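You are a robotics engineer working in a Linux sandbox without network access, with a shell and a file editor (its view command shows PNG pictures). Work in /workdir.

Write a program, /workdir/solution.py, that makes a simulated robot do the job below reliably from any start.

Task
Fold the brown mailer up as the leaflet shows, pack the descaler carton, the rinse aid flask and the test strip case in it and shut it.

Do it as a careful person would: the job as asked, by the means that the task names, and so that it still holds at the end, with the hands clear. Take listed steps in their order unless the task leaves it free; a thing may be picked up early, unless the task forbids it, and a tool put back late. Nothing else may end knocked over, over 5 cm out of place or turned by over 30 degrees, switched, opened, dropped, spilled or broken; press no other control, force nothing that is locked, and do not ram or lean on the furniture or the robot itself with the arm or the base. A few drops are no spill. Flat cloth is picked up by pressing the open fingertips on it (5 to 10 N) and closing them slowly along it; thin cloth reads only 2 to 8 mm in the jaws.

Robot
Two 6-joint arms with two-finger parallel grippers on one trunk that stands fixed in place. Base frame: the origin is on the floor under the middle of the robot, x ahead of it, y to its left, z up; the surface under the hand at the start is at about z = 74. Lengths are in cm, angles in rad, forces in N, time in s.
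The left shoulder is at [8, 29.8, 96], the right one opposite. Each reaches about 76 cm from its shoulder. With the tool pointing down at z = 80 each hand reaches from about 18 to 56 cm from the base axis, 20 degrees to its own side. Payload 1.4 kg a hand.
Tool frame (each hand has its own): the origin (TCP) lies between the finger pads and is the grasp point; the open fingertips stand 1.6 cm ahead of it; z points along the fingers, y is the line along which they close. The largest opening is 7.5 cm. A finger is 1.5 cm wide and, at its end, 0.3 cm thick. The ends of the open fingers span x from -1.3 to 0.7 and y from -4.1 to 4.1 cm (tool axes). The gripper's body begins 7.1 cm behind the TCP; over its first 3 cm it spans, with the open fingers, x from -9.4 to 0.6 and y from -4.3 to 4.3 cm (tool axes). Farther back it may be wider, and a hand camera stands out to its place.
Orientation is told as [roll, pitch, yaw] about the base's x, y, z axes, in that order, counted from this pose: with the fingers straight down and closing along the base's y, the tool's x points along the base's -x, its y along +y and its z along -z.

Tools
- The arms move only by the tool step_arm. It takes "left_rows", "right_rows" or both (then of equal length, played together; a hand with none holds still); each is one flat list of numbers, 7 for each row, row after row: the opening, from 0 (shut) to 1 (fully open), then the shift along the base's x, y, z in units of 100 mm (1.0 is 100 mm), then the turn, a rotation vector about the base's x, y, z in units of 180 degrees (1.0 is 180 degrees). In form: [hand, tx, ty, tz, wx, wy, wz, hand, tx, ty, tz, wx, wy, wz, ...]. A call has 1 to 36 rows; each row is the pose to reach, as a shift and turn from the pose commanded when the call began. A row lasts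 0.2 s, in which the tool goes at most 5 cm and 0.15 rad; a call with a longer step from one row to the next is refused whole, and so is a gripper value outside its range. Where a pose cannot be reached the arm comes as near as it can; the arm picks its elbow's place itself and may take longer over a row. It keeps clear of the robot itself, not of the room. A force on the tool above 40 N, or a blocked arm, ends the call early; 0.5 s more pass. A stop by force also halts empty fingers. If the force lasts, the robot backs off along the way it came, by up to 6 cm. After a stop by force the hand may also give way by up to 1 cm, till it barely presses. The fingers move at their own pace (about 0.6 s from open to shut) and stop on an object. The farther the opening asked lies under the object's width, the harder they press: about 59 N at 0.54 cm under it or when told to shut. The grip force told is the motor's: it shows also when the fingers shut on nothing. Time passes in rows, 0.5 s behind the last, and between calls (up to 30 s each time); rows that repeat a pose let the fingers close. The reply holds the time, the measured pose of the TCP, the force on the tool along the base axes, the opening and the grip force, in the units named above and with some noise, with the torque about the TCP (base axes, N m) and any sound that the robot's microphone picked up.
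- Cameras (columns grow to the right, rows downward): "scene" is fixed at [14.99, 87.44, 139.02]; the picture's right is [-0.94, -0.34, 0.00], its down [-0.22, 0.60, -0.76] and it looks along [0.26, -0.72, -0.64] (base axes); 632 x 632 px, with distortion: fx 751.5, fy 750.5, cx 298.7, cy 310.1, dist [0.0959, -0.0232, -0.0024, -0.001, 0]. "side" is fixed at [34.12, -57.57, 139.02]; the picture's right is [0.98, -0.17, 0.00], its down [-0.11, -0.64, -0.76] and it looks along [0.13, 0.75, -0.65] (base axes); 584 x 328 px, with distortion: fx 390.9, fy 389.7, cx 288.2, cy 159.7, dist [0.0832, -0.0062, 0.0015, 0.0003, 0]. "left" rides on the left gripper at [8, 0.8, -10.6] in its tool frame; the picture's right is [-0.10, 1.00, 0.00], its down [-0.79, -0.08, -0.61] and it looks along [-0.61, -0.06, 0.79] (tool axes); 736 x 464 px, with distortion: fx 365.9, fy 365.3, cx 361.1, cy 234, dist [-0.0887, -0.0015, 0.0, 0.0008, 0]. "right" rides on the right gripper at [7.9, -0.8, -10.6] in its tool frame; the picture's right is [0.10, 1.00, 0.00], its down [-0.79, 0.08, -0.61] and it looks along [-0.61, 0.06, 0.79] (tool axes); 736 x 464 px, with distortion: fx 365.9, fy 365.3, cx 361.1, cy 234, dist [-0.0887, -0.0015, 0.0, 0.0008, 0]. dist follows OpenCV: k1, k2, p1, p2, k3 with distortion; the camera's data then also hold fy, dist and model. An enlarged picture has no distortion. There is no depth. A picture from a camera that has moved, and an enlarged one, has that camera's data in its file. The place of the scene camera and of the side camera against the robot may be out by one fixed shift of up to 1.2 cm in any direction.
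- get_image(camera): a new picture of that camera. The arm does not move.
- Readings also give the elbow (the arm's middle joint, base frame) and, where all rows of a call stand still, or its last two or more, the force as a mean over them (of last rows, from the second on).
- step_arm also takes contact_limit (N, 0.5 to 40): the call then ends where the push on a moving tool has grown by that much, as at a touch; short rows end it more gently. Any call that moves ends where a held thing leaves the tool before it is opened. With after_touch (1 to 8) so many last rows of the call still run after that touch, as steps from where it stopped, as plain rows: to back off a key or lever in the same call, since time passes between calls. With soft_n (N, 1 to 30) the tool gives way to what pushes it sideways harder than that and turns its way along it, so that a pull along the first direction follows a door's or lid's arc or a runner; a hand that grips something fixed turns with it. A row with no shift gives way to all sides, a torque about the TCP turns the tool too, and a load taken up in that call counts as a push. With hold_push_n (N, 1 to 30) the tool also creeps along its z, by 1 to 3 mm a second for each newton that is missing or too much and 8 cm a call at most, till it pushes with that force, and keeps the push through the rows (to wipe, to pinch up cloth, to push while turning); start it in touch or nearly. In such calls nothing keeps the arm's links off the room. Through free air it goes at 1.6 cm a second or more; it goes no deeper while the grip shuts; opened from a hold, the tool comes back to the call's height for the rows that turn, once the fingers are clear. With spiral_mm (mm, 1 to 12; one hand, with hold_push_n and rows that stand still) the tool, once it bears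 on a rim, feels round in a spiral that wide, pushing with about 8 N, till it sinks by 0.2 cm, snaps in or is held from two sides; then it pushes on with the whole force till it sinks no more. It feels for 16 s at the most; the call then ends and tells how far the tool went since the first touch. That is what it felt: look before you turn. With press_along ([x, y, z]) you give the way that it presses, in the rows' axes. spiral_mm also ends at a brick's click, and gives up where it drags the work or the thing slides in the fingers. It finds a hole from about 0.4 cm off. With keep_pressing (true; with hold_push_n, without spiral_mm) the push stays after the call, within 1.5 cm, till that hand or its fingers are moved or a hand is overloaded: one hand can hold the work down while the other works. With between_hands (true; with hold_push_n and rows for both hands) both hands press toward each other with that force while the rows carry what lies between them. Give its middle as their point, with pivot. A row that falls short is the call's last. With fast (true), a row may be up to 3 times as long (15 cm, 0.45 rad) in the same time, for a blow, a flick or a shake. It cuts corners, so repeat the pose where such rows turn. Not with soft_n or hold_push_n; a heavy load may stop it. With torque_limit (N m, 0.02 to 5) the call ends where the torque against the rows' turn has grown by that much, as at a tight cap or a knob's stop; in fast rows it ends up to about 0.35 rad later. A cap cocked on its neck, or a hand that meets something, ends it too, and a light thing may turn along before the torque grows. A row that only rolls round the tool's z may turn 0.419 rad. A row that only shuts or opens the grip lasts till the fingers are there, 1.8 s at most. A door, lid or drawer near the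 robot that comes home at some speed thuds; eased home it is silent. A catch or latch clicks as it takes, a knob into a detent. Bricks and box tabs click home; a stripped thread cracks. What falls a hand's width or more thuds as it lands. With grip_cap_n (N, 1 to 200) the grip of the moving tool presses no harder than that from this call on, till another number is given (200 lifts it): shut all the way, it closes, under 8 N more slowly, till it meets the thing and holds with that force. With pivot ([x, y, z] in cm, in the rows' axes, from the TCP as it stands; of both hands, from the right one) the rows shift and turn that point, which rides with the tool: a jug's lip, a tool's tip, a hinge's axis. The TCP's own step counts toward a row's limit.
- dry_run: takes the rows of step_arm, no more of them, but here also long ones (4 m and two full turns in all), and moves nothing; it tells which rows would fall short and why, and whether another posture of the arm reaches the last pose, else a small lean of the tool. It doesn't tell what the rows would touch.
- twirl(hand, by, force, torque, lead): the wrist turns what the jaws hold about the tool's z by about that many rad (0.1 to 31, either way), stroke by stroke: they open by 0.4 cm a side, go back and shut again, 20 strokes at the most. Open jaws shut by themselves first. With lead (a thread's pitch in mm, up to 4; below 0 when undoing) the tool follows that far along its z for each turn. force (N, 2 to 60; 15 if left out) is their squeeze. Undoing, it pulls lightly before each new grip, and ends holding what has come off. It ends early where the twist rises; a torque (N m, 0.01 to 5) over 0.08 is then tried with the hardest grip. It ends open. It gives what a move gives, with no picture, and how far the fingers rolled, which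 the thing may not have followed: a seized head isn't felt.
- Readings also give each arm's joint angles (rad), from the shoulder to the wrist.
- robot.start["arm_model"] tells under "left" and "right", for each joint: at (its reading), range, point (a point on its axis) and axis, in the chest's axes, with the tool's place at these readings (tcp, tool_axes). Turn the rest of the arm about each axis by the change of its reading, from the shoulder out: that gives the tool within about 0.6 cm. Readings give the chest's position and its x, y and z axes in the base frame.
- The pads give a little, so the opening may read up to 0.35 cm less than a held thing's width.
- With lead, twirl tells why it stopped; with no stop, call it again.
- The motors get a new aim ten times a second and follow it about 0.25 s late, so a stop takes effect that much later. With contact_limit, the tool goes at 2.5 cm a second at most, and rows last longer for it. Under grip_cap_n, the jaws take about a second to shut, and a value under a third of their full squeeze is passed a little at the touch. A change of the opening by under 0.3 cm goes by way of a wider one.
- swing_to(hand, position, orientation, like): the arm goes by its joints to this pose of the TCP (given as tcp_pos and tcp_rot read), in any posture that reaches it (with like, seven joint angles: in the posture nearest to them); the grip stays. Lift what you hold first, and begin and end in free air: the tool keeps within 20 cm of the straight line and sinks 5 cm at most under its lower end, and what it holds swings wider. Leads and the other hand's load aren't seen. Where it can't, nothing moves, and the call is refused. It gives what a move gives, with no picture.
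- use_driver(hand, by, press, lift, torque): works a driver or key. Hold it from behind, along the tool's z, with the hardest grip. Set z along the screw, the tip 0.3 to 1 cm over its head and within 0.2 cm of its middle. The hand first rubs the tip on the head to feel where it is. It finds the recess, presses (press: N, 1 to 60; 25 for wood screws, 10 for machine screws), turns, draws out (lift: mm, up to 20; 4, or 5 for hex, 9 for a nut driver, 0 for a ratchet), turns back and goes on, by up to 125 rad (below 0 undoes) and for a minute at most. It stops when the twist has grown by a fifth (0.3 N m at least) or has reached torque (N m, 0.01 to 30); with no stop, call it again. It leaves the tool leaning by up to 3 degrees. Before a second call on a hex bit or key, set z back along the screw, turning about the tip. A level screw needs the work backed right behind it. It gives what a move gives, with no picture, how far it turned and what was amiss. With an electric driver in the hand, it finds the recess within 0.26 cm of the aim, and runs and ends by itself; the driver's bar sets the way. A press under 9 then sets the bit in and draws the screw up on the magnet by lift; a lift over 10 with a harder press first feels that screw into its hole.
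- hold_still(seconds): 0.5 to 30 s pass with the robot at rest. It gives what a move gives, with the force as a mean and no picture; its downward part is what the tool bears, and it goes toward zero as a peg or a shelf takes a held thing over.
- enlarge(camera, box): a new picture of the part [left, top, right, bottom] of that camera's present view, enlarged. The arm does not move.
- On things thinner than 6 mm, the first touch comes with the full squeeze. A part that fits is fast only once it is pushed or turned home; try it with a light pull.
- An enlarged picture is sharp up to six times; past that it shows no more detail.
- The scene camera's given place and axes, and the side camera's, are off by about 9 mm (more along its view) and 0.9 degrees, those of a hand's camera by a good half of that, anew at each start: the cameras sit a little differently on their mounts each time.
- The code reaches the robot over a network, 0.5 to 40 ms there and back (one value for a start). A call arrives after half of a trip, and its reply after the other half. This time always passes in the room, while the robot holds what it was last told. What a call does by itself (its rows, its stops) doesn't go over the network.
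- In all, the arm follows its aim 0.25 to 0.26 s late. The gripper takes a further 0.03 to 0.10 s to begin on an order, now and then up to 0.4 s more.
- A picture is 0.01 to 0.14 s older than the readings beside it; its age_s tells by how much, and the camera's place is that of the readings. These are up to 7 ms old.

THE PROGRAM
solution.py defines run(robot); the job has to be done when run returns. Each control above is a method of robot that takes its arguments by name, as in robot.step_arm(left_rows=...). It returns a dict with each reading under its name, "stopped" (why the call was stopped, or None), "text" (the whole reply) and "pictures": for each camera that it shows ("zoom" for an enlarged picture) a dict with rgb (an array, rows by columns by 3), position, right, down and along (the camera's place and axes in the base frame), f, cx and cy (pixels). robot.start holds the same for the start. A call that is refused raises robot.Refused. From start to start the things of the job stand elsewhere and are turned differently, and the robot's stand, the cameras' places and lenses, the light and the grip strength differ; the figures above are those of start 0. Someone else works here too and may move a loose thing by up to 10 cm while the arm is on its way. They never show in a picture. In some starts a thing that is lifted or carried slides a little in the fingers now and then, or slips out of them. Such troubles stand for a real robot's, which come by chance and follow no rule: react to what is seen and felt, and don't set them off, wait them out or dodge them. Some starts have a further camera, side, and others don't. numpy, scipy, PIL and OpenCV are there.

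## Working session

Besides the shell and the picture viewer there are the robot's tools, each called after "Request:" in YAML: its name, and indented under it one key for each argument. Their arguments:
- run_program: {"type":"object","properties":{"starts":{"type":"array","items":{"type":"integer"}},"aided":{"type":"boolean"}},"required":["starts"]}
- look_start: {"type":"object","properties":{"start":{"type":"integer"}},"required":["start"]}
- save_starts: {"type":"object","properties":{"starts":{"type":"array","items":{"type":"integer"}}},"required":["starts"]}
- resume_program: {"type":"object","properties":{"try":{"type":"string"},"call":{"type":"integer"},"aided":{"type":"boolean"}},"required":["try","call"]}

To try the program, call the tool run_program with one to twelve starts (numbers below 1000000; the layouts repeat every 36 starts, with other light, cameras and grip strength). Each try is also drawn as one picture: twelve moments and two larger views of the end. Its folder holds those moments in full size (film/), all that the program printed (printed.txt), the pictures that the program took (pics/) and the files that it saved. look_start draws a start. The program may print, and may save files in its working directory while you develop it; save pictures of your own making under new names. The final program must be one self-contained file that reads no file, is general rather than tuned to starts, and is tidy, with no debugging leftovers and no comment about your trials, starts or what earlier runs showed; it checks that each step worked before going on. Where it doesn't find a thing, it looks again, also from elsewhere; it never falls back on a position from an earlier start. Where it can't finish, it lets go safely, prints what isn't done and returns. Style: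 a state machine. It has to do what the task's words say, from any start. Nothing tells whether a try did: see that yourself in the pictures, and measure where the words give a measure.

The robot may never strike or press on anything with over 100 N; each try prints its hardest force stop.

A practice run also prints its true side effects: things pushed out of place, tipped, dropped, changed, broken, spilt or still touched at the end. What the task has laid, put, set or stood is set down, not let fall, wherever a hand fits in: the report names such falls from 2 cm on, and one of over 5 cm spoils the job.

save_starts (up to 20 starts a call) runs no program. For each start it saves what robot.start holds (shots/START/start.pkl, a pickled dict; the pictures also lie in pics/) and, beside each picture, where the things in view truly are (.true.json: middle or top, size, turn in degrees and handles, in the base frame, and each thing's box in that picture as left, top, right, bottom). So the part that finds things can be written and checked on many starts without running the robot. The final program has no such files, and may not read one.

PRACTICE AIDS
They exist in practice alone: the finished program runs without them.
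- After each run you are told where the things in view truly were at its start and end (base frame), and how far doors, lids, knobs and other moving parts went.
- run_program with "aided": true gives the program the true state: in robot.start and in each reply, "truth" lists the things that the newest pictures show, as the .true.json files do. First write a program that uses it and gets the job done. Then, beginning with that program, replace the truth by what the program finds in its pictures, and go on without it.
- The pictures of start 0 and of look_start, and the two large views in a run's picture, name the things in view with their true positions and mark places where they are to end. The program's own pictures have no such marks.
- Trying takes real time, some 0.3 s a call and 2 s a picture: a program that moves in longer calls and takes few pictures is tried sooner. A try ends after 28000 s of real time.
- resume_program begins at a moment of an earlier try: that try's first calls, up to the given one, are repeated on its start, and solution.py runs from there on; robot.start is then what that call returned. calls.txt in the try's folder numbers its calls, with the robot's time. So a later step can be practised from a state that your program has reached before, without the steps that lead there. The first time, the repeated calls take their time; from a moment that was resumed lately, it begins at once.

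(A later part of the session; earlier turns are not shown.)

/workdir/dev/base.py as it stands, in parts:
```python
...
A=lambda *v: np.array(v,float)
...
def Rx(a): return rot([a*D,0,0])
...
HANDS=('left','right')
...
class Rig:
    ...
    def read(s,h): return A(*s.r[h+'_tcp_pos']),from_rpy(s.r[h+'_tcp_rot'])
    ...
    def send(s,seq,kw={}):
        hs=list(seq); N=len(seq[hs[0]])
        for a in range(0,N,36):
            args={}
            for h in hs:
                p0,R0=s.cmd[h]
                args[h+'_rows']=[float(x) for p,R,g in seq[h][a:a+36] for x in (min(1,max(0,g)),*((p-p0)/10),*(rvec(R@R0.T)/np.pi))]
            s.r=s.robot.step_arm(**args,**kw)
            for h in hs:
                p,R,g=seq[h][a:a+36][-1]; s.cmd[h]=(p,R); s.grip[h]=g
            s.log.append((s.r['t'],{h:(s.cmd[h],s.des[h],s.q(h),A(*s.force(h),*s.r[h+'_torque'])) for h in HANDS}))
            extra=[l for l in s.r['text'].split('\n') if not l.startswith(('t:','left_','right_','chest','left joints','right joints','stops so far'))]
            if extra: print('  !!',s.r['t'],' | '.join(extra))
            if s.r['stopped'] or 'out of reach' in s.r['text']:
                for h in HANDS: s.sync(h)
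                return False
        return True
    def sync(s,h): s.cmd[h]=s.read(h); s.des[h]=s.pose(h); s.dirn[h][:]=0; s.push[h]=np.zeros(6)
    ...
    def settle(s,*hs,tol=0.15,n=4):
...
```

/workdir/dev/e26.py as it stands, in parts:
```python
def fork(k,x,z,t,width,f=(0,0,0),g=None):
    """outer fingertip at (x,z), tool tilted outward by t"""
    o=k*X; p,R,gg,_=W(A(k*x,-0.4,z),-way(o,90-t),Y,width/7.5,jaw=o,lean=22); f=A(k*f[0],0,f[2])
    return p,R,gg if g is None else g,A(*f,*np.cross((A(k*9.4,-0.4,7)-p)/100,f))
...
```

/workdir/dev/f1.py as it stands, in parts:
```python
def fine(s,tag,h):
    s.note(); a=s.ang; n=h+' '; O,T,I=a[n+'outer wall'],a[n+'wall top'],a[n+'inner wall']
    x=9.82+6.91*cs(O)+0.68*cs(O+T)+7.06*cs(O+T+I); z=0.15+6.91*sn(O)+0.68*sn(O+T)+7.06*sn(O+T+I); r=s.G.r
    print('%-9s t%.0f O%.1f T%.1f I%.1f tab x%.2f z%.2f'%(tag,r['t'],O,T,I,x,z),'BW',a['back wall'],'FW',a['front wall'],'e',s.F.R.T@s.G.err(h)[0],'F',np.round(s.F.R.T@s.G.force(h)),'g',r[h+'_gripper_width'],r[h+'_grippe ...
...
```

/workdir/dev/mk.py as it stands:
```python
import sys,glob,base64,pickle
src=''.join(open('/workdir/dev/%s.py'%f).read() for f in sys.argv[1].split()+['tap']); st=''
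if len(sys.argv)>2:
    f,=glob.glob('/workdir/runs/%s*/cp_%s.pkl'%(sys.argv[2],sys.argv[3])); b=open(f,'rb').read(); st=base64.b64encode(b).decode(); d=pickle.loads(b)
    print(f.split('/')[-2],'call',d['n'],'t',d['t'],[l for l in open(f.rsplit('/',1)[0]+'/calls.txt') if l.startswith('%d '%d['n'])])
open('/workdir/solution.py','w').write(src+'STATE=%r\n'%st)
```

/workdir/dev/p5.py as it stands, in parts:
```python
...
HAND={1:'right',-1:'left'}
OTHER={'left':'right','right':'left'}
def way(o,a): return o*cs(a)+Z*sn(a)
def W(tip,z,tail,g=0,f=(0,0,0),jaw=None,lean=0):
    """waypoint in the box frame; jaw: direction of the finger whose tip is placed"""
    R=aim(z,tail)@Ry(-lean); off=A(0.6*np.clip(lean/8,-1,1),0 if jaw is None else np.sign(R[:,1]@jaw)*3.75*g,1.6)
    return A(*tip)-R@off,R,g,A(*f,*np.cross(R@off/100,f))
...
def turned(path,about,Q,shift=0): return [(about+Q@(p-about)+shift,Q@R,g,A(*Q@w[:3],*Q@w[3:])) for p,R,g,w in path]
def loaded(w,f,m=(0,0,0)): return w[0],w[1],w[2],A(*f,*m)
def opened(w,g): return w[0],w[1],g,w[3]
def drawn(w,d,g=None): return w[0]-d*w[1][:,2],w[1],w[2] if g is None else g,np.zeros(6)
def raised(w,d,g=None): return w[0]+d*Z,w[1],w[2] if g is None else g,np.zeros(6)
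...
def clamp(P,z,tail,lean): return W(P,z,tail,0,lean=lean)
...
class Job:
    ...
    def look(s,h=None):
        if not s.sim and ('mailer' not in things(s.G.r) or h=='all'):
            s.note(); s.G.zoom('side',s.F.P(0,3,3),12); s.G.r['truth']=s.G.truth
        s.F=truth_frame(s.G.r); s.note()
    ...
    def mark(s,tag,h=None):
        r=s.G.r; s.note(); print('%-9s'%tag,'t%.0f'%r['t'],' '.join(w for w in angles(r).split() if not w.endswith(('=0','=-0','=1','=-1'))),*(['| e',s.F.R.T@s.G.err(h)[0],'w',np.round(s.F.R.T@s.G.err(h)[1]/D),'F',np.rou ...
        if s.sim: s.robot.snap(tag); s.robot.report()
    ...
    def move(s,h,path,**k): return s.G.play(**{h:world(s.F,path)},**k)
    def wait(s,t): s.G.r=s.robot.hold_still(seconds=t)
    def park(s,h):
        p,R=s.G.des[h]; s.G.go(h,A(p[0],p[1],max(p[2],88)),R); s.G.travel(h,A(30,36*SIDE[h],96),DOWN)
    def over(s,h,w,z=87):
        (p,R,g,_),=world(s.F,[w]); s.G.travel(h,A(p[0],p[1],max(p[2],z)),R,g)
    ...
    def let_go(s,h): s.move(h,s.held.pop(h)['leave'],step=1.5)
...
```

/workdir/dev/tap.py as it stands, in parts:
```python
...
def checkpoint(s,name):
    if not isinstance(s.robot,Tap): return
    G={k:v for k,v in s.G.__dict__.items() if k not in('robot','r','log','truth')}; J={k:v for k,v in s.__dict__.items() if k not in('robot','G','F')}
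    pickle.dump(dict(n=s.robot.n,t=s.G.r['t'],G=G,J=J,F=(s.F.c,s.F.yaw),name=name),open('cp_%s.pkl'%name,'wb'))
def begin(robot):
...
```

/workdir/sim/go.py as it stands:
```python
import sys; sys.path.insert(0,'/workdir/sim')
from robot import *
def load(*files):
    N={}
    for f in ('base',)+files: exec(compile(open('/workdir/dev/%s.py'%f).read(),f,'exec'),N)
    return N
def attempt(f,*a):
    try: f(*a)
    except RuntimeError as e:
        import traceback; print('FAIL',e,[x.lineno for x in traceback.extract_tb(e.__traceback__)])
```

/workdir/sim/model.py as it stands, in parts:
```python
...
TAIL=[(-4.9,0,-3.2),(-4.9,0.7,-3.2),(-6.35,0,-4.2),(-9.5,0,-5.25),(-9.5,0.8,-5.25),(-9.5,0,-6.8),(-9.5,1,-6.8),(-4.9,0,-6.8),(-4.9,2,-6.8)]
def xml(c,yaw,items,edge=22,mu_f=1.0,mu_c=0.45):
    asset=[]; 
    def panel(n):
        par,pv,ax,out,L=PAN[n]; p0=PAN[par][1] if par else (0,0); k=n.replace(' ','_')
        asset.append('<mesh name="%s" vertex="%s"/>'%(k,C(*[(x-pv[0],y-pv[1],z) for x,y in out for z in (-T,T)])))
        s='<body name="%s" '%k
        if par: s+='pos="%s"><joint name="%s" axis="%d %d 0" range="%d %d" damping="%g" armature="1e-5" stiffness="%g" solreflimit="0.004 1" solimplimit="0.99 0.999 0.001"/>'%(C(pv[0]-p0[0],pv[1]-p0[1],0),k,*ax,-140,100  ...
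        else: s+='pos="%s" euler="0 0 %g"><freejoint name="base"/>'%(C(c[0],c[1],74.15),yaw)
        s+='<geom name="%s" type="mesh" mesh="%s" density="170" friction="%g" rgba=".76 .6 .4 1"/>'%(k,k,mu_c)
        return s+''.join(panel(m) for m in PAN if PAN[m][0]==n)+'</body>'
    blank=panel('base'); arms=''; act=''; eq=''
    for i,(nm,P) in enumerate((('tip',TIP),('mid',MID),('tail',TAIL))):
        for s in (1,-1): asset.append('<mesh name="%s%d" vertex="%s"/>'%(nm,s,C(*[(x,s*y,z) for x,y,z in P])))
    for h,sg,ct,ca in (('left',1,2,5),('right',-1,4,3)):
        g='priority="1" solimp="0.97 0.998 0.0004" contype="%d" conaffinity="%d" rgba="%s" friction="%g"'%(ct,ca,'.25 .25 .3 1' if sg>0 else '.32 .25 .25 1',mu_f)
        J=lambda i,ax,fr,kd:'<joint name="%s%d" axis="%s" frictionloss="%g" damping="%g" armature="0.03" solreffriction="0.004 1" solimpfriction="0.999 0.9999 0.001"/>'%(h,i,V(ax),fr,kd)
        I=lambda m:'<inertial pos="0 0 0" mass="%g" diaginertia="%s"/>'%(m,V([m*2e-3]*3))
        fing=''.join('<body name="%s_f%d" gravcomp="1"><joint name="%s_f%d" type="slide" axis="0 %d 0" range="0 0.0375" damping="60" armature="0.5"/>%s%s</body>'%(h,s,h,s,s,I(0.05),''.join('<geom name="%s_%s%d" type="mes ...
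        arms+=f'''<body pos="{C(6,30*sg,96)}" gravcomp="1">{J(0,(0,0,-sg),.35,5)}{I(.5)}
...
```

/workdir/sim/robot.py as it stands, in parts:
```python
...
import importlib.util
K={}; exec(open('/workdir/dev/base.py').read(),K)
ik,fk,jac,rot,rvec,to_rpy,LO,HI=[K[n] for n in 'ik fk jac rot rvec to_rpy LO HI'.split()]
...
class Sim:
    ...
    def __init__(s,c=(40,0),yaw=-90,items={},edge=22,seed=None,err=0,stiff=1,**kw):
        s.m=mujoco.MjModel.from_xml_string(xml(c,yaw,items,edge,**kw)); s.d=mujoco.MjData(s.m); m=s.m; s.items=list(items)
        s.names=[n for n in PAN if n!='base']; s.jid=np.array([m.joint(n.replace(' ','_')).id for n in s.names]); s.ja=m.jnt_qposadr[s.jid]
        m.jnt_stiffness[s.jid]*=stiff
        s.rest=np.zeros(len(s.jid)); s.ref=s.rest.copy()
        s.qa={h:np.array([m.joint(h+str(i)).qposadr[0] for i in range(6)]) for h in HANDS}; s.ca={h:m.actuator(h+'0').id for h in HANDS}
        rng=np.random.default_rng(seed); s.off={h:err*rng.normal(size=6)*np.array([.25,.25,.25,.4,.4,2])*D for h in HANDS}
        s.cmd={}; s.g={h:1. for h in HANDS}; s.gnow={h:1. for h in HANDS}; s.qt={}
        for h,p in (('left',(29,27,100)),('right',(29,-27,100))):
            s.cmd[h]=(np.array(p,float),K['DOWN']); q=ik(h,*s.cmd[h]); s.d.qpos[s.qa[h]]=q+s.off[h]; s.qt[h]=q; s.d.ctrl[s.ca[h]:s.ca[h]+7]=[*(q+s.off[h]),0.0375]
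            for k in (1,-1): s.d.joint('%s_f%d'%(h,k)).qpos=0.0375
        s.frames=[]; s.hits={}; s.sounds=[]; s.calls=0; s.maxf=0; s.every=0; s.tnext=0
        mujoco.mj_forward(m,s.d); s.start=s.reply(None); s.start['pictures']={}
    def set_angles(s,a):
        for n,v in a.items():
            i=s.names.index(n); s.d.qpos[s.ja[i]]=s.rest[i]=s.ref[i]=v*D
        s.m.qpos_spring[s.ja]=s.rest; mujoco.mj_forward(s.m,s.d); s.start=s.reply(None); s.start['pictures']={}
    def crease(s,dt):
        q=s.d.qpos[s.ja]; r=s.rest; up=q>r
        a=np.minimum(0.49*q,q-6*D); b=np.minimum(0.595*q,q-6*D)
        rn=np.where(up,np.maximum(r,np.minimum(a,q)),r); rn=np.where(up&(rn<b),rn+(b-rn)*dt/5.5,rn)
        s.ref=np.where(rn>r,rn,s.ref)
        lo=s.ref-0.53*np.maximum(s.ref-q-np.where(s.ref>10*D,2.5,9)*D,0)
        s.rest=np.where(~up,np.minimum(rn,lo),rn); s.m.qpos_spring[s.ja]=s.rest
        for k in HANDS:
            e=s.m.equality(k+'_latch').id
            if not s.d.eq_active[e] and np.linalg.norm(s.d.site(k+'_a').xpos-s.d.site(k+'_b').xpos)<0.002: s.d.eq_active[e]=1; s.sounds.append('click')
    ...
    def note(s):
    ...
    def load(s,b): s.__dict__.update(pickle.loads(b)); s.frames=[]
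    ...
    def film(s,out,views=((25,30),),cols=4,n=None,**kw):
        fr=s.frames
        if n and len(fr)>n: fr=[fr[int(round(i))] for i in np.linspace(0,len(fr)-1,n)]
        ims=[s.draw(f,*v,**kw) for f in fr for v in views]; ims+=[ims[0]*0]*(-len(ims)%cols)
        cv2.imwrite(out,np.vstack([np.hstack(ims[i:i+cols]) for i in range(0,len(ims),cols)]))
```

```bash
cd /workdir; for r in 035 036 037 038 039; do echo == $r; cut -c1-175 runs/${r}_start20/printed.txt | tail -22; done; cat dev/e20.py dev/e21.py dev/e22.py
```

```text
== 035
resumed home 514.6 514.6
notch     t516 O90.3 T48.4 I46.1 tab x2.24 z6.92 BW 91.4 FW 83.7 e [ 0.37 -0.15 -0.73] F [ 2. -0.  4.] g 3.0 2.6
closing   t517 O90.4 T55.0 I56.0 tab x2.64 z4.87 BW 91.4 FW 83.7 e [ 0.22 -0.14 -0.89] F [ 5. -2. 14.] g 2.24 10.4
press 14  t518 O90.2 T70.7 I69.5 tab x4.65 z1.84 BW 91.2 FW 83.7 e [ 0.06  0.1  -0.29] F [ 1. -1. 15.] g 2.09 13.6
press 22  t520 O89.7 T81.4 I61.0 tab x4.85 z1.59 BW 91.1 FW 83.7 e [-0.1   0.46  0.12] F [ 2.  0. 20.] g 2.11 13.4
swing 32  t521 O89.1 T92.3 I56.4 tab x5.49 z1.07 BW 91.1 FW 83.7 e [-0.04  0.26 -0.25] F [ 1.  0. 19.] g 2.03 9.5
swing 26  t522 O89.1 T93.3 I64.7 tab x6.50 z0.53 BW 91.1 FW 83.7 e [0.01 0.21 0.03] F [-2.  2. 16.] g 2.02 9.0
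held      t532 O89.2 T97.6 I63.2 tab x6.83 z0.34 BW 91.1 FW 83.7 e [-0.13  0.27  0.27] F [-3.  2. 16.] g 1.93 12.9
upright   t535 O89.2 T95.5 I61.3 tab x6.37 z0.55 BW 91.1 FW 85.4 e [0.15 0.54 0.26] F [-0. -2.  1.] g 2.57 0.9
deep      t536 O89.2 T95.7 I64.8 tab x6.79 z0.38 BW 91.1 FW 85.3 e [ 0.18  0.22 -0.16] F [ 1. -3.  2.] g 2.78 0.7
  !! 537.8 stopped in row 3 (right hand): the held thing left the tool; the commanded pose is now the measured one
0.95      t538 O89.9 T69.3 I109.5 tab x9.04 z0.24 BW 91.1 FW 85.3 e [0. 0. 0.] F [ 0.  1. -1.] g 1.29 0.2
wait      t539 O89.9 T69.2 I109.6 tab x9.04 z0.24 BW 91.1 FW 85.3 e [0.03 0.02 0.  ] F [ 0.  0. -0.] g 1.0 3.4
shut      t540 O90.1 T66.9 I113.0 tab x9.18 z0.27 BW 91.1 FW 85.3 e [ 0.02 -0.03 -0.16] F [-2. -0.  5.] g 0.87 24.5
1.05      t542 O89.9 T69.4 I109.4 tab x9.04 z0.24 BW 91.1 FW 85.3 e [-0.04 -0.13 -0.11] F [-0. -1.  2.] g 1.61 0.0
open      t544 O89.9 T69.3 I109.5 tab x9.04 z0.24 BW 91.1 FW 85.3 e [-0.06 -0.12 -0.09] F [ 0. -1.  1.] g 1.52 0.0
left      t546 O89.9 T69.3 I109.4 tab x9.02 z0.24 BW 91.1 FW 85.3 e [-0.28  0.05 -0.36] F [ 0. -1. -0.] g 3.03 0.0
== 036
left_tcp_rot: [0.003, -0.417, -0.007]
left_force: [-0.2, 0.8, 0.4]
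left_torque: [-0.02, 0.04, 0.01]
left_gripper_width: 0.22
left_gripper_force: 54.8
left_joint angles: [0.583, 0.506, 0.0, 1.937, 0.346, 1.798, 0.538]
left_elbow: [18.14, 21.77, 119.14]
right_tcp_pos: [38.29, -9.89, 82.06]
right_tcp_rot: [-0.024, -0.037, -1.473]
right_force: [1.4, 1.0, 32.8]
right_torque: [0.11, 0.01, -0.02]
right_gripper_width: 0.0
right_gripper_force: 38.7
right_joint angles: [0.459, 0.527, 0.0, 1.805, 0.843, 1.595, 1.934]
right_elbow: [19.74, -23.08, 118.92]
right joints allow a turn about the tool's z of: [0.0, -4.189]
chest position: [-0.04, -0.0, 96.01]
chest axes: [[1.0, 0.0, 0.0004], [0.0, 1.0, -0.0001], [-0.0004, 0.0001, 1.0]]
held      t571 O89.8 T70.3 I107.8 tab x8.95 z0.24 BW 91.1 FW 85.3 e [-0.26  0.62  0.62] F [-0.  1. 35.] g 0.0 39.0
left      t574 O89.8 T69.7 I108.4 tab x8.95 z0.24 BW 91.0 FW 85.3 e [ 0.09 -0.27 -0.52] F [-1. -1. -2.] g 0.0 38.4
free      t585 O89.8 T69.6 I108.4 tab x8.94 z0.24 BW 91.0 FW 84.1 e [-0.41  0.05 -0.37] F [-1.  3.  1.] g 0.0 38.7
end       t585 [41.9, -1.4, 76.7] y-84.0 t28 FW=84 LBE=86 LFE=90 RBE=90 RFE=90 RIW=108 ROW=90 RWT=70
== 037
resumed side1 545.9 545.9
start     t546 O89.9 T69.3 I109.4 tab x9.02 z0.24 BW 91.1 FW 85.3 e [-0.28  0.06 -0.36] F [ 0. -1. -1.] g 3.05 0.1
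notch     t549 O90.1 T57.6 I64.1 tab x3.23 z3.70 BW 91.1 FW 85.3 e [ 0.21 -0.1  -0.15] F [ 1. -0.  3.] g 4.53 0.5
closing   t550 O86.8 T46.1 I96.2 tab x5.12 z2.21 BW 91.1 FW 85.3 e [0.1  0.8  0.75] F [ 0. -0.  3.] g 2.81 2.0
press 14  t551 O87.1 T47.8 I96.7 tab x5.30 z2.00 BW 91.1 FW 85.3 e [-0.03  0.8   0.7 ] F [-1.  0. 12.] g 2.68 9.9
press 22  t552 O87.2 T55.2 I91.2 tab x5.43 z1.78 BW 91.1 FW 85.3 e [-0.11  1.24  1.15] F [-2.  1. 20.] g 2.76 13.5
press 30  t553 O87.3 T58.6 I88.2 tab x5.44 z1.71 BW 91.2 FW 85.3 e [-0.16  1.52  1.65] F [-5.  3. 24.] g 2.79 14.9
swing 34  t554 O88.2 T78.2 I74.0 tab x5.89 z1.08 BW 91.2 FW 85.3 e [-0.03  1.32  1.28] F [-4.  3. 17.] g 2.7 10.8
swing 28  t555 O88.7 T81.8 I77.1 tab x6.62 z0.64 BW 91.0 FW 85.3 e [-0.45  2.12  1.97] F [-6.  3. 16.] g 2.66 7.9
swing 20  t557 O89.1 T84.6 I82.3 tab x7.54 z0.28 BW 91.0 FW 84.3 e [-0.95  3.94  3.38] F [-6.  3.  9.] g 2.36 8.8
held      t563 O89.1 T84.0 I83.1 tab x7.57 z0.28 BW 91.0 FW 84.3 e [-0.96  3.87  3.35] F [-5.  3. 10.] g 2.32 7.3
open      t566 O86.7 T61.0 I72.9 tab x4.28 z2.82 BW 91.0 FW 84.2 e [-0.    0.86  0.16] F [-0.  1. -1.] g 3.49 1.0
left      t568 O86.7 T53.3 I60.4 tab x3.08 z5.02 BW 91.0 FW 84.2 e [-0.05 -0.21 -0.35] F [-0. -1. -2.] g 3.49 0.0
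== 038
resumed deep 536.2 536.2
w2.00     t537 O90.3 T83.3 I82.5 tab x7.41 z0.28 BW 91.1 FW 84.9 e [ 0.18  0.08 -0.21] F [ 1. -0.  4.] g 2.15 20.3
  !! 538.4 stopped in row 3 (right hand): the held thing left the tool; the commanded pose is now the measured one
w1.50     t538 O89.4 T74.6 I97.3 tab x8.17 z0.27 BW 91.1 FW 84.3 e [0. 0. 0.] F [-0. -0. -1.] g 1.82 0.8
w1.15     t540 O89.8 T69.8 I106.0 tab x8.67 z0.26 BW 91.1 FW 84.3 e [ 0.13 -0.02 -0.2 ] F [ 1. -3.  5.] g 1.22 8.4
cap7      t540 O89.8 T69.8 I106.0 tab x8.67 z0.26 BW 91.1 FW 84.3 e [ 0.14 -0.05 -0.2 ] F [-1. -1.  4.] g 1.21 7.6
wait      t542 O89.7 T69.8 I106.2 tab x8.69 z0.26 BW 91.1 FW 84.3 e [ 0.14 -0.05 -0.2 ] F [-1. -0.  4.] g 1.23 6.6
wait      t543 O89.7 T69.7 I106.5 tab x8.71 z0.26 BW 91.1 FW 84.3 e [ 0.14 -0.05 -0.2 ] F [-2. -1.  3.] g 1.22 4.9
push8     t544 O89.8 T69.5 I106.9 tab x8.74 z0.26 BW 91.1 FW 84.3 e [ 0.13  0.06 -0.02] F [-1. -2. 10.] g 1.23 6.9
push14    t546 O90.0 T72.1 I108.1 tab x9.20 z0.21 BW 91.0 FW 84.3 e [-0.11  0.4   1.02] F [-1.  1. 13.] g 0.88 37.9
w0.95     t548 O89.8 T77.6 I102.6 tab x9.18 z0.15 BW 91.0 FW 84.2 e [-0.43  0.4   0.32] F [-1. -0. -4.] g 0.97 1.3
w1.30     t549 O89.7 T77.9 I101.4 tab x9.07 z0.15 BW 91.0 FW 84.2 e [-0.37  0.07 -0.05] F [ 1. -1.  0.] g 1.26 0.0
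  !! 550.4 stopped in row 4 (right hand): the held thing left the tool; the commanded pose is now the measured one
w0.90     t550 O89.7 T78.6 I100.7 tab x9.07 z0.14 BW 90.9 FW 84.2 e [0. 0. 0.] F [-1. -0. -0.] g 2.24 0.2
w1.30     t552 O89.7 T79.3 I100.0 tab x9.07 z0.13 BW 90.9 FW 84.2 e [-0.2  -0.22 -0.17] F [-1.  2. -0.] g 1.25 0.1
left      t554 O89.7 T79.3 I100.0 tab x9.07 z0.13 BW 90.9 FW 84.2 e [-0.25 -0.02 -0.26] F [ 0.  0. -1.] g 2.95 0.1
== 039
resumed side1 553.8 553.8
start     t554 O89.7 T79.3 I100.0 tab x9.07 z0.13 BW 90.9 FW 84.2 e [-0.25 -0.01 -0.26] F [ 1. -1. -1.] g 2.98 0.1
  !! 560.4 heard: click, click
touch     t560 O89.7 T80.6 I98.7 tab x9.06 z0.12 BW 90.9 FW 84.2 e [-0.14 -0.12 -0.  ] F [1. 0. 6.] g 0.0 43.1
press8    t562 O90.3 T82.9 I97.5 tab x9.19 z0.08 BW 90.9 FW 84.2 e [-0.11 -0.08  0.05] F [-1.  2. 12.] g 0.0 42.6
press14   t563 O90.3 T90.2 I90.2 tab x9.19 z-0.01 BW 90.9 FW 84.2 e [-0.06 -0.07  0.12] F [-0.  1. 17.] g 0.0 42.6
press20   t564 O90.4 T90.6 I89.8 tab x9.19 z-0.01 BW 90.9 FW 84.2 e [-0.15  0.16  0.27] F [ 1.  0. 22.] g 0.0 42.2
press26   t565 O90.4 T90.8 I89.5 tab x9.18 z-0.01 BW 90.9 FW 84.2 e [-0.23  0.51  0.77] F [ 1.  0. 25.] g 0.0 42.5
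press32   t566 O90.4 T91.2 I89.2 tab x9.19 z-0.02 BW 90.9 FW 84.2 e [-0.34  0.51  0.89] F [-0.  1. 32.] g 0.0 42.3
held      t576 O90.4 T91.5 I88.8 tab x9.18 z-0.02 BW 90.9 FW 84.2 e [-0.27  0.53  0.91] F [ 0.  0. 33.] g 0.0 42.0
left      t579 O89.6 T90.6 I88.9 tab x9.08 z-0.00 BW 90.9 FW 84.2 e [ 0.05 -0.49 -0.85] F [ 1.  0. -1.] g 0.0 42.7
later     t585 O89.6 T90.5 I88.9 tab x9.07 z-0.00 BW 90.9 FW 84.2 e [ 0.02 -0.39 -0.89] F [-0.  0. -1.] g 0.0 42.3
def work(s):
    k=1; h='right'; s.note()
    s.move(h,[notch(k,38,3.0,0,5.0)],step=1); fine(s,'notch',h)
    s.move(h,[opened(notch(k,38,2.6,6,4.6),0)],kw=dict(grip_cap_n=14),hold=2); fine(s,'closing',h)
    for F in (14,22): s.move(h,[opened(notch(k,38,2.6,F,4.4),0)],step=1,hold=1); fine(s,'press %d'%F,h)
    for t in (32,26):
        wd=3.1*sn(t)+0.98*cs(t); s.move(h,[opened(notch(k,t,wd,24,4.1,inward=1),0)],step=1); fine(s,'swing %d'%t,h)
    s.wait(10); fine(s,'held',h); checkpoint(s,'pressed')
    s.move(h,[straddle(k,2.6,3.6,5)],kw=dict(grip_cap_n=200),hold=1); fine(s,'upright',h)
    s.move(h,[straddle(k,2.8,2.0)],hold=1); fine(s,'deep',h); checkpoint(s,'deep')
    s.move(h,[straddle(k,0.95,2.0)],hold=2); fine(s,'0.95',h); s.wait(1); fine(s,'wait',h)
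    s.move(h,[opened(straddle(k,1.0,2.0),0)],hold=2,kw=dict(grip_cap_n=25)); fine(s,'shut',h)
    s.move(h,[straddle(k,1.05,2.0)],hold=3,kw=dict(grip_cap_n=200)); fine(s,'1.05',h)
    s.move(h,[straddle(k,1.5,2.0)],hold=3); fine(s,'open',h)
    s.move(h,[straddle(k,3,2.0,x=11),raised(straddle(k,3,2.0,x=11),9)],hold=3); fine(s,'left',h); checkpoint(s,'side1'); s.shot(at=(5,0,4),rad=12)
def run(robot): work(begin(robot))
def work(s):
    k=1; h='right'; s.look('all'); fine(s,'start',h)
    w=lambda z,f=0:W(A(9.2,-0.4,z),-Z,X,0,-f*Z)
    s.over(h,w(11),88); s.move(h,[w(8)],hold=1,free=True); s.G.settle(h); s.move(h,[w(7.4,3)],step=0.4,hold=1); fine(s,'touch',h)
    for F in (8,14,20,26,32): s.move(h,[w(7.3,F)],hold=1); fine(s,'press%d'%F,h)
    s.wait(10); fine(s,'held',h)
    s.move(h,[w(7.3),w(12)],hold=1); fine(s,'left',h); s.wait(5); fine(s,'later',h); s.shot(at=(5,0,4),rad=12); checkpoint(s,'side1')
def run(robot): work(begin(robot))
def work(s):
    k=1; h='right'; s.note()
    for wd in (2.0,1.5,1.15): s.move(h,[straddle(k,wd,2.0)],hold=2); fine(s,'w%.2f'%wd,h)
    s.move(h,[opened(straddle(k,1.0,2.0),0)],kw=dict(grip_cap_n=7)); fine(s,'cap7',h)
    for i in range(2): s.wait(1); fine(s,'wait',h)
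    for F,z in ((8,1.8),(14,1.4)): s.move(h,[opened(straddle(k,1.0,z,f=(0,0,-F)),0)],step=0.5,hold=1); fine(s,'push%d'%F,h)
    for wd in (0.95,1.3,0.9,1.3): s.move(h,[straddle(k,wd,2.0)],hold=3,kw=dict(grip_cap_n=200)); fine(s,'w%.2f'%wd,h)
    s.move(h,[straddle(k,3,2.0,x=11),raised(straddle(k,3,2.0,x=11),9)],hold=3); fine(s,'left',h); checkpoint(s,'side1'); s.shot(at=(5,0,4),rad=12)
def run(robot): work(begin(robot))
```

```bash
cd /workdir; python3 - <<'E'
s=open('dev/base.py').read()
s=s.replace("""            if s.r['stopped'] or 'out of reach' in s.r['text']:
                for h in HANDS: s.sync(h)
                return False""","""            if s.r['stopped']:
                for h in HANDS: s.sync(h)
                return False
            if 'out of reach' in s.r['text']:
                for h in hs:
                    try: s.r=s.robot.swing_to(hand=h,position=s.r[h+'_tcp_pos'],orientation=s.r[h+'_tcp_rot'],like=s.r[h+'_joint angles']); print('  resync',s.r['t'])
                    except s.robot.Refused as e: print('  resync refused',e)
                    s.sync(h)
                return False""")
open('dev/base.py','w').write(s)
E
cat > dev/e27.py <<'E'
def grip_wall(s,k,N=12):
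    h=HAND[k]; w=lambda z,g,f=0:W(A(k*9.48,0,z),-Z,Y,g,-f*Z,lean=22)
    s.over(h,w(10,0.4),88); s.move(h,[w(10,0.4),w(4,0.4)],hold=1,free=True); s.G.settle(h); s.move(h,[w(4,0)],hold=3); s.move(h,[w(4,0,N)],hold=1); s.mark('wall held',h)
    s.held[h]=dict(leave=[w(4,0),w(4,0.4),w(4,0.4),w(11,0.4)])
def finish(s,k):
    h=HAND[k]
    s.move(h,[fork(k,10,3.6,24,3.2,(-1,0,-2))],kw=dict(grip_cap_n=200)); fine(s,'eased',h)
    s.let_go('right'); grip_wall(s,-k); s.look()
    s.move(h,[fork(k,10.6,2.8,-8,3.2)]); fine(s,'upright',h); checkpoint(s,'upright%d'%k)
    s.move(h,[fork(k,10.6,2.8,-8,1.6,(0,0,-4),0)],hold=2); fine(s,'shut',h)
    s.move(h,[fork(k,10.6,2.6,-8,1.6,(0,0,-7),0)],kw=dict(grip_cap_n=12),hold=2); fine(s,'cap12',h)
    s.move(h,[fork(k,10.7,1.7,-8,1.6,(0,0,-14),0)],step=0.3); fine(s,'slid',h)
    s.move(h,[fork(k,10.7,1.7,-8,1.6,g=wd/7.5) for wd in (0.6,0.8,1.0,1.2,1.4,1.6,1.8,2.0,2.3)],kw=dict(grip_cap_n=200)); fine(s,'ramp',h)
    s.move(h,[fork(k,11,2.4,0,2.8),fork(k,11,9.5,0,2.8)]); fine(s,'left',h); checkpoint(s,'caught%d'%k)
    w=lambda z,f=0:W(A(k*9.3,-0.4,z),-Z,Y,0,-f*Z,lean=22)
    s.move(h,[w(8.8),w(8.2)],hold=2,free=True); s.G.settle(h); s.move(h,[w(7.5,3),w(7.3,17)],step=0.4,hold=2); fine(s,'pressed',h)
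    s.move(h,[w(7.3),w(12)],hold=1); fine(s,'left',h)
def work(s):
    k=-1; h='left'
    finish(s,k); s.park(h); s.let_go('right'); s.park('right'); s.look('all'); s.mark('side'); checkpoint(s,'side2')
E
sim/run dev/mk.py "base p5 f1 e26 e27" 046 pressed-1
```

```text
046_start20 call 344 t 650.9 ['344 650.9 s hold_still\n']
```

Request:
resume_program:
  try: "046_start20"
  call: 344
  aided: true

```text
start 20: the program ran to its end; ended at 689 s after 25 calls; force stops 0; side effects: none; picture: runs/047_start20/film.png
truly, at the start (base frame, cm): brown mailer middle [41.6, -2.1, 74.1], turned -83.0 degrees; descaler carton middle [42.7, -38.3, 74.9], turned -108.0 degrees; brown mailer inside top [42.0, -2.0, 74.3], turned -83.0 degrees; rinse aid flask middle [62.6, 20.5, 75.0], turned 138.0 degrees; test strip case middle [63.7, -33.5, 74.8], turned 97.0 degrees; brown mailer right front ear middle [34.5, -15.0, 74.1], turned to -0.0 degrees (shut 90.0, open 0.0); brown mailer front wall middle [32.9, -3.2, 74.1], turned to -0.0 degrees (shut 90.0, open 0.0); brown mailer right outer wall middle [43.3, -15.3, 74.1], turned to -0.0 degrees (shut 90.0, open 0.0); brown mailer right wall top middle [43.7, -19.0, 74.1], turned to 0.0 degrees (shut 90.0, open 0.0); brown mailer right inner wall middle [44.2, -22.7, 74.1], turned to 0.0 degrees (shut 90.0, open 0.0); brown mailer right back ear middle [51.7, -12.8, 74.1], turned to 0.0 degrees (shut 90.0, open 0.0); brown mailer left inner wall middle [39.1, 18.6, 74.1], turned to 0.0 degrees (shut 90.0, open 0.0); cream pot middle [63.3, 61.0, 77.1], turned 90.0 degrees; brown mailer left front ear middle [31.5, 8.6, 74.1], turned to -0.0 degrees (shut 90.0, open 0.0); brown mailer back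 wall middle [50.4, -1.0, 74.1], turned to -0.0 degrees (shut 90.0, open 0.0); brown mailer left wall top middle [39.5, 14.9, 74.1], turned to 0.0 degrees (shut 90.0, open 0.0)
truly, at the end (base frame, cm): brown mailer middle [39.6, -1.1, 74.1], turned -85.0 degrees; descaler carton middle [42.7, -38.3, 74.9], turned -108.0 degrees; brown mailer inside top [40.0, -1.1, 74.3], turned -85.0 degrees; rinse aid flask middle [62.6, 20.5, 75.0], turned 138.0 degrees; test strip case middle [63.7, -33.5, 74.8], turned 97.0 degrees; brown mailer right wall top middle [40.5, -10.6, 81.1], turned to 89.9 degrees (shut 90.0, open 0.0); brown mailer right front ear middle [37.2, -10.9, 77.6], turned to 89.6 degrees (shut 90.0, open 0.0); brown mailer left wall top middle [38.8, 8.3, 81.1], turned to 83.2 degrees (shut 90.0, open 0.0); brown mailer right outer wall middle [40.5, -11.0, 77.6], turned to 89.6 degrees (shut 90.0, open 0.0); brown mailer right inner wall middle [40.5, -10.2, 77.7], turned to 89.5 degrees (shut 90.0, open 0.0); brown mailer left front ear middle [35.5, 8.0, 77.6], turned to 89.5 degrees (shut 90.0, open 0.0); brown mailer left outer wall middle [38.7, 8.7, 77.6], turned to 89.6 degrees (shut 90.0, open 0.0); brown mailer left inner wall middle [38.8, 8.0, 77.7], turned to 96.2 degrees (shut 90.0, open 0.0); brown mailer left back ear middle [41.7, 8.6, 77.4], turned to 89.5 degrees (shut 90.0, open 0.0); brown mailer left lid wing middle [49.2, 7.9, 83.9], turned to 102.0 degrees (shut 90.0, open 0.0); brown mailer right lid wing middle [50.7, -8.8, 84.0], turned to 91.9 degrees (shut 90.0, open 0.0)
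truly, parts that move: brown mailer right front ear turns from 90 (shut) to 0 (open) degrees: -0 at the start, -0 to 90 on the way, 89.6 at the end; brown mailer front wall turns from 90 (shut) to 0 (open) degrees: -0 at the start, -0 to 85.7 on the way, 85.6 at the end; brown mailer right outer wall turns from 90 (shut) to 0 (open) degrees: -0 at the start, -0 to 90.3 on the way, 89.6 at the end; brown mailer right wall top turns from 90 (shut) to 0 (open) degrees: 0 at the start, 0 to 91.4 on the way, 89.9 at the end; brown mailer right inner wall turns from 90 (shut) to 0 (open) degrees: 0 at the start, 0 to 89.8 on the way, 89.5 at the end; brown mailer right back ear turns from 90 (shut) to 0 (open) degrees: 0 at the start, 0 to 0 on the way, 0 at the end; brown mailer left inner wall turns from 90 (shut) to 0 (open) degrees: 0 at the start, 0 to 113.8 on the way, 96.2 at the end; brown mailer left front ear turns from 90 (shut) to 0 (open) degrees: -0 at the start, -0 to 91.8 on the way, 89.5 at the end
resumed pressed-1 650.9 650.9
eased     t652 O88.7 T95.3 I46.6 tab x4.82 z1.56 BW 90.8 FW 85.6 e [-0.01  0.71  0.45] F [-1. -2.  2.] g 3.49 0.3
wall held t663 [39.4, -0.7, 74.2] y-84.0 t0 BW=91 FW=86 LBE=89 LFE=89 LIW=48 LOW=89 LWT=96 RFE=90 RIW=90 RLW=92 ROW=90 RWT=91 | e [-0.    0.22  0.11] w [ 0. -0. -0.] F [ 0. -2.  4.] g 0.87 54.8
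upright   t665 O90.1 T96.8 I63.5 tab x6.76 z0.33 BW 90.7 FW 85.6 e [-0.28  0.29  0.03] F [-4. -3.  2.] g 3.19 0.8
shut      t666 O90.4 T66.1 I113.8 tab x9.19 z0.27 BW 90.7 FW 85.7 e [-0.76 -0.04 -0.17] F [-5. -2.  7.] g 0.97 51.1
cap12     t667 O90.4 T68.3 I111.7 tab x9.19 z0.25 BW 90.7 FW 85.7 e [-0.7   0.08 -0.05] F [-1. -1. 12.] g 1.08 15.9
  !! 669.1 heard: click, click
slid      t669 O90.4 T81.9 I98.4 tab x9.18 z0.09 BW 90.6 FW 85.6 e [-0.73  0.06  0.27] F [-2. -1. 16.] g 1.14 14.0
ramp      t673 O89.6 T82.6 I96.8 tab x9.07 z0.09 BW 90.6 FW 85.6 e [-0.37 -0.33  0.34] F [-1. -1.  0.] g 2.34 0.0
left      t674 O89.6 T83.2 I96.2 tab x9.07 z0.09 BW 90.6 FW 85.6 e [-0.32 -0.34 -0.17] F [ 1. -0. -1.] g 2.85 0.0
pressed   t678 O89.6 T83.2 I96.2 tab x9.07 z0.09 BW 90.6 FW 85.6 e [0.36 0.56 0.36] F [-1. -1. 21.] g 0.02 38.7
left      t680 O89.6 T83.2 I96.2 tab x9.07 z0.09 BW 90.6 FW 85.6 e [-0.07 -0.16 -0.45] F [-1.  0. -2.] g 0.02 38.2
side      t689 [39.6, -1.1, 74.1] y-85.0 t0 LBE=90 LFE=90 LIW=96 LLW=102 LOW=90 LWT=83 RFE=90 RIW=90 RLW=92 ROW=90 RWT=90
```

```bash
cd /workdir
python3 - <<'E'
s=open('sim/robot.py').read()
s=s.replace("s.rest=np.zeros(len(s.jid)); s.ref=s.rest.copy()","s.rest=np.zeros(len(s.jid)); s.ref=s.rest.copy(); s.exc=s.rest+10.6*D; s.Mp=m.jnt_stiffness[s.jid]*0.8")
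s=s.replace("i=s.names.index(n); s.d.qpos[s.ja[i]]=s.rest[i]=s.ref[i]=v*D","v,r=v if isinstance(v,tuple) else (v,v); i=s.names.index(n); s.d.qpos[s.ja[i]]=v*D; s.rest[i]=s.ref[i]=r*D; s.exc[i]=max(abs(r)/0.595,10.6)*D")
s=s.replace("""        a=np.minimum(0.49*q,q-6*D); b=np.minimum(0.595*q,q-6*D)
""","""        neg=np.minimum(s.ref,0); s.exc=np.maximum(s.exc,np.where(up,q-neg,-q)); s.m.jnt_stiffness[s.jid]=s.Mp/(0.47*s.exc+5*D)
        a=neg+0.53*(q-neg-np.where(neg<0,2.5,10)*D); b=np.minimum(neg+0.595*(q-neg),q-7*D)
""")
s=s.replace("s.ref=np.where(rn>r,rn,s.ref)","s.ref=np.where((rn>r)&(s.ref>=0),rn,s.ref)")
s=s.replace("lo=s.ref-0.53*np.maximum(s.ref-q-np.where(s.ref>10*D,2.5,9)*D,0)","top=np.maximum(s.ref,0); lo=top-0.53*np.maximum(top-q-np.where(s.ref>10*D,2.5,9)*D,0)")
s=s.replace("s.rest=np.where(~up,np.minimum(rn,lo),rn); s.m.qpos_spring[s.ja]=s.rest","s.rest=np.where(~up,np.minimum(rn,lo),rn); s.ref=np.where((s.rest<-12*D)&(s.rest<s.ref),s.rest,s.ref); s.m.qpos_spring[s.ja]=s.rest")
open('sim/robot.py','w').write(s)
s=open('sim/model.py').read()
s=s.replace("mu_f=1.0,mu_c=0.45","mu_f=0.55,mu_c=0.5").replace("100 if ('top' in n or 'inner' in n) else 172","172").replace("L*6e-4,L*0.02","L*3e-4,L*0.02")
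open('sim/model.py','w').write(s)
E
cat > dev/e28.py <<'E'
LH=A(0,5.39,7.06)
def lid_point(L,K=0,r=0,u=10.46,out=0.15):
    return LH+u*way(Y,90+L)+r*way(Y,90+L+K)+out*way(Y,L+K)
def bite(s,k,L0,L1,lean0,N=6):
    """turn the lid from L0 to L1 by its wing"""
    h=HAND[k]; tip=lid_point(L0,u=4.6,out=-2.0)+k*8.4*X; g=clamp(tip,-Z,-Y,-lean0)
    s.over(h,drawn(g,8,0.5),90); s.move(h,[drawn(g,8,0.5),opened(g,0.5)],free=True); s.G.settle(h); s.move(h,[g],hold=4); s.mark('gripped',h)
    def at(L,u=1):
        p,=turned([g],LH,Rx(L-L0)); f=-N*Z; return loaded(p,f,np.cross((LH+k*8.4*X-p[0])/100,f)+u*0.2*X)
    for L in np.linspace(L0,L1,4)[1:]: s.move(h,[at(L)],step=1); s.mark('lid %d'%L,h)
    s.wait(4); Lr=L1-0.42*(L1+86); s.move(h,[at((Lr+L1)/2,0.5),loaded(at(Lr,0),(0,0,0))]); s.move(h,[opened(loaded(at(Lr),(0,0,0)),0.5)],hold=2); s.move(h,[drawn(at(Lr),8,0.5)]); s.look('all'); s.mark('bite')
def corner(s,k,N=20):
    h=HAND[k]
    def w(x,z,f=0,i=0):
        p,R,g,_=W(A(k*x,0,z),-way(k*X,45),Y,1.6/7.5,jaw=k*X,lean=22); F=-f*Z-i*k*X; return p,R,g,A(*F,*np.cross((A(k*9.5,0,7)-p)/100,F))
    s.over(h,w(11,11),87); s.move(h,[w(10.6,9),w(10.3,6.9)],hold=1,free=True); s.G.settle(h); s.move(h,[w(10,6.0,3,1),w(10,5.9,N,2)],step=0.4,hold=1); s.mark('corner',h)
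    s.held[h]=dict(leave=[w(10,5.9),w(10.6,7.5),w(14,12)])
def push(k,L,K,r,lean,F=0,tilt=25,x=1,ft=0):
    n=way(Y,L+K); P=lid_point(L,K,r)+k*x*X; return W(P+0.3*n*A(0,1,0),-way(k*X,90-tilt),k*X,0,-F*n+ft*way(Y,90+L+K),lean=0)[:0] or side_lean(P+0.3*n*A(0,1,0),k,tilt,lean,-F*n+ft*way(Y,90+L+K))
def side_lean(P,k,tilt,lean,f):
    return W(P,Rx(lean)@-way(k*X,90-tilt),k*X,0,f)
def shut(s,k,L0):
    h=HAND[k]; first=push(k,L0-6,0,4,8)
    s.over(h,raised(first,5),90); s.move(h,[raised(first,5),first],hold=1,free=True); s.mark('behind',h)
    for st in ((0,0,4,8,1),(30,0,4,5,1.7),(60,0,4,0,2),(80,0,4,0,2.5),(80,25,4,0,7),(78,50,4,0,7),(70,78,4,0,7,25,1,-1),(60,95,4,0,7,25,1,-1),(50,105,4,0,7),(48,113,4,0,7),(56,112,4,0,7),(63,107,4,0,5)):
        s.move(h,[push(k,*st)],step=1); s.mark('L%d K%d'%st[:2],h)
    w=push(k,63,90,4,0); s.move(h,[w,raised(w,9)]); s.mark('free',h); checkpoint(s,'entered')
    top=lambda L,F=0,up=0:side_lean(lid_point(L,u=8.5,out=0.15+up)+k*X,k,10,5,-F*way(Y,L))
    s.move(h,[top(62,0,3),top(62),top(70,6)],step=1); s.mark('pressing',h); s.let_go(OTHER[h]); s.park(OTHER[h])
    for L,F in ((80,7),(90,8),(90,16)): s.move(h,[top(L,F)],step=1); s.mark('press %d'%L,h)
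    s.wait(12); s.mark('held',h); s.move(h,[top(90),top(90,0,6)],step=1); s.park(h); s.look('all'); s.mark('shut'); s.wait(20); s.look('all'); s.mark('later')
def work(s):
    if s.sim: s.park('left'); s.park('right')
    bite(s,1,-86,-22,12); bite(s,1,s.ang['lid'],15,12); s.park('right'); checkpoint(s,'raised')
    corner(s,-1); checkpoint(s,'corner'); shut(s,1,s.ang['lid'])
def run(robot): work(begin(robot))
E
cat > sim/t9.py <<'E'
from go import *
import time
N=load('p5','f1',sys.argv[1]); N['checkpoint']=lambda *a:0
def built(c=(38,0),yaw=-90,**k):
    S=Sim(c,yaw,{'descaler carton':(c[0],c[1],0)},**k); a={'front wall':(86,84),'back wall':(90,86),'lid':-83,'right lid wing':95,'left lid wing':102}
    for h in HANDS: a.update({h+' front ear':90,h+' back ear':90,h+' outer wall':(90,53),h+' wall top':(90,58),h+' inner wall':(90,65)})
    S.d.body('descaler_carton'); S.d.qpos[S.m.jnt_qposadr[S.m.body('descaler_carton').jntadr[0]]+2]+=0.0032
    S.set_angles(a); S.d.eq_active[[S.m.equality(h+'_latch').id for h in HANDS]]=1; return S
S=built(); t=time.time(); s=N['Job'](S); s.note(); attempt(N['work'],s); print(time.time()-t); S.film('view/s.png',views=((70,12),),cols=6,n=30,W=260,H=220,span=42,at=(0,2,11))
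E
sim/run sim/t9.py e28 2>&1 | sed -E 's/[LR](BE|FE|IW|OW|WT)=[0-9]+ //g'
```

```text
FAIL out of reach right [46.43 -8.4  92.89] [ 0.58  0.43  1.56  0.98  1.69 -2.57] [8, 34, 7, 101, 127]
0.26831483840942383
Traceback (most recent call last):
  File "/workdir/sim/t9.py", line 9, in <module>
    S=built(); t=time.time(); s=N['Job'](S); s.note(); attempt(N['work'],s); print(time.time()-t); S.film('view/s.png',views=((70,12),),cols=6,n=30,W=260,H=220,span=42,at=(0,2,11))
                                                                                                   ~~~~~~^^^^^^^^^^^^^^^^^^^^^^^^^^^^^^^^^^^^^^^^^^^^^^^^^^^^^^^^^^^^^^^^^^^^^^^^^^^
  File "/workdir/sim/robot.py", line 145, in film
    ims=[s.draw(f,*v,**kw) for f in fr for v in views]; ims+=[ims[0]*0]*(-len(ims)%cols)
                                                              ~~~^^^
IndexError: list index out of range
```

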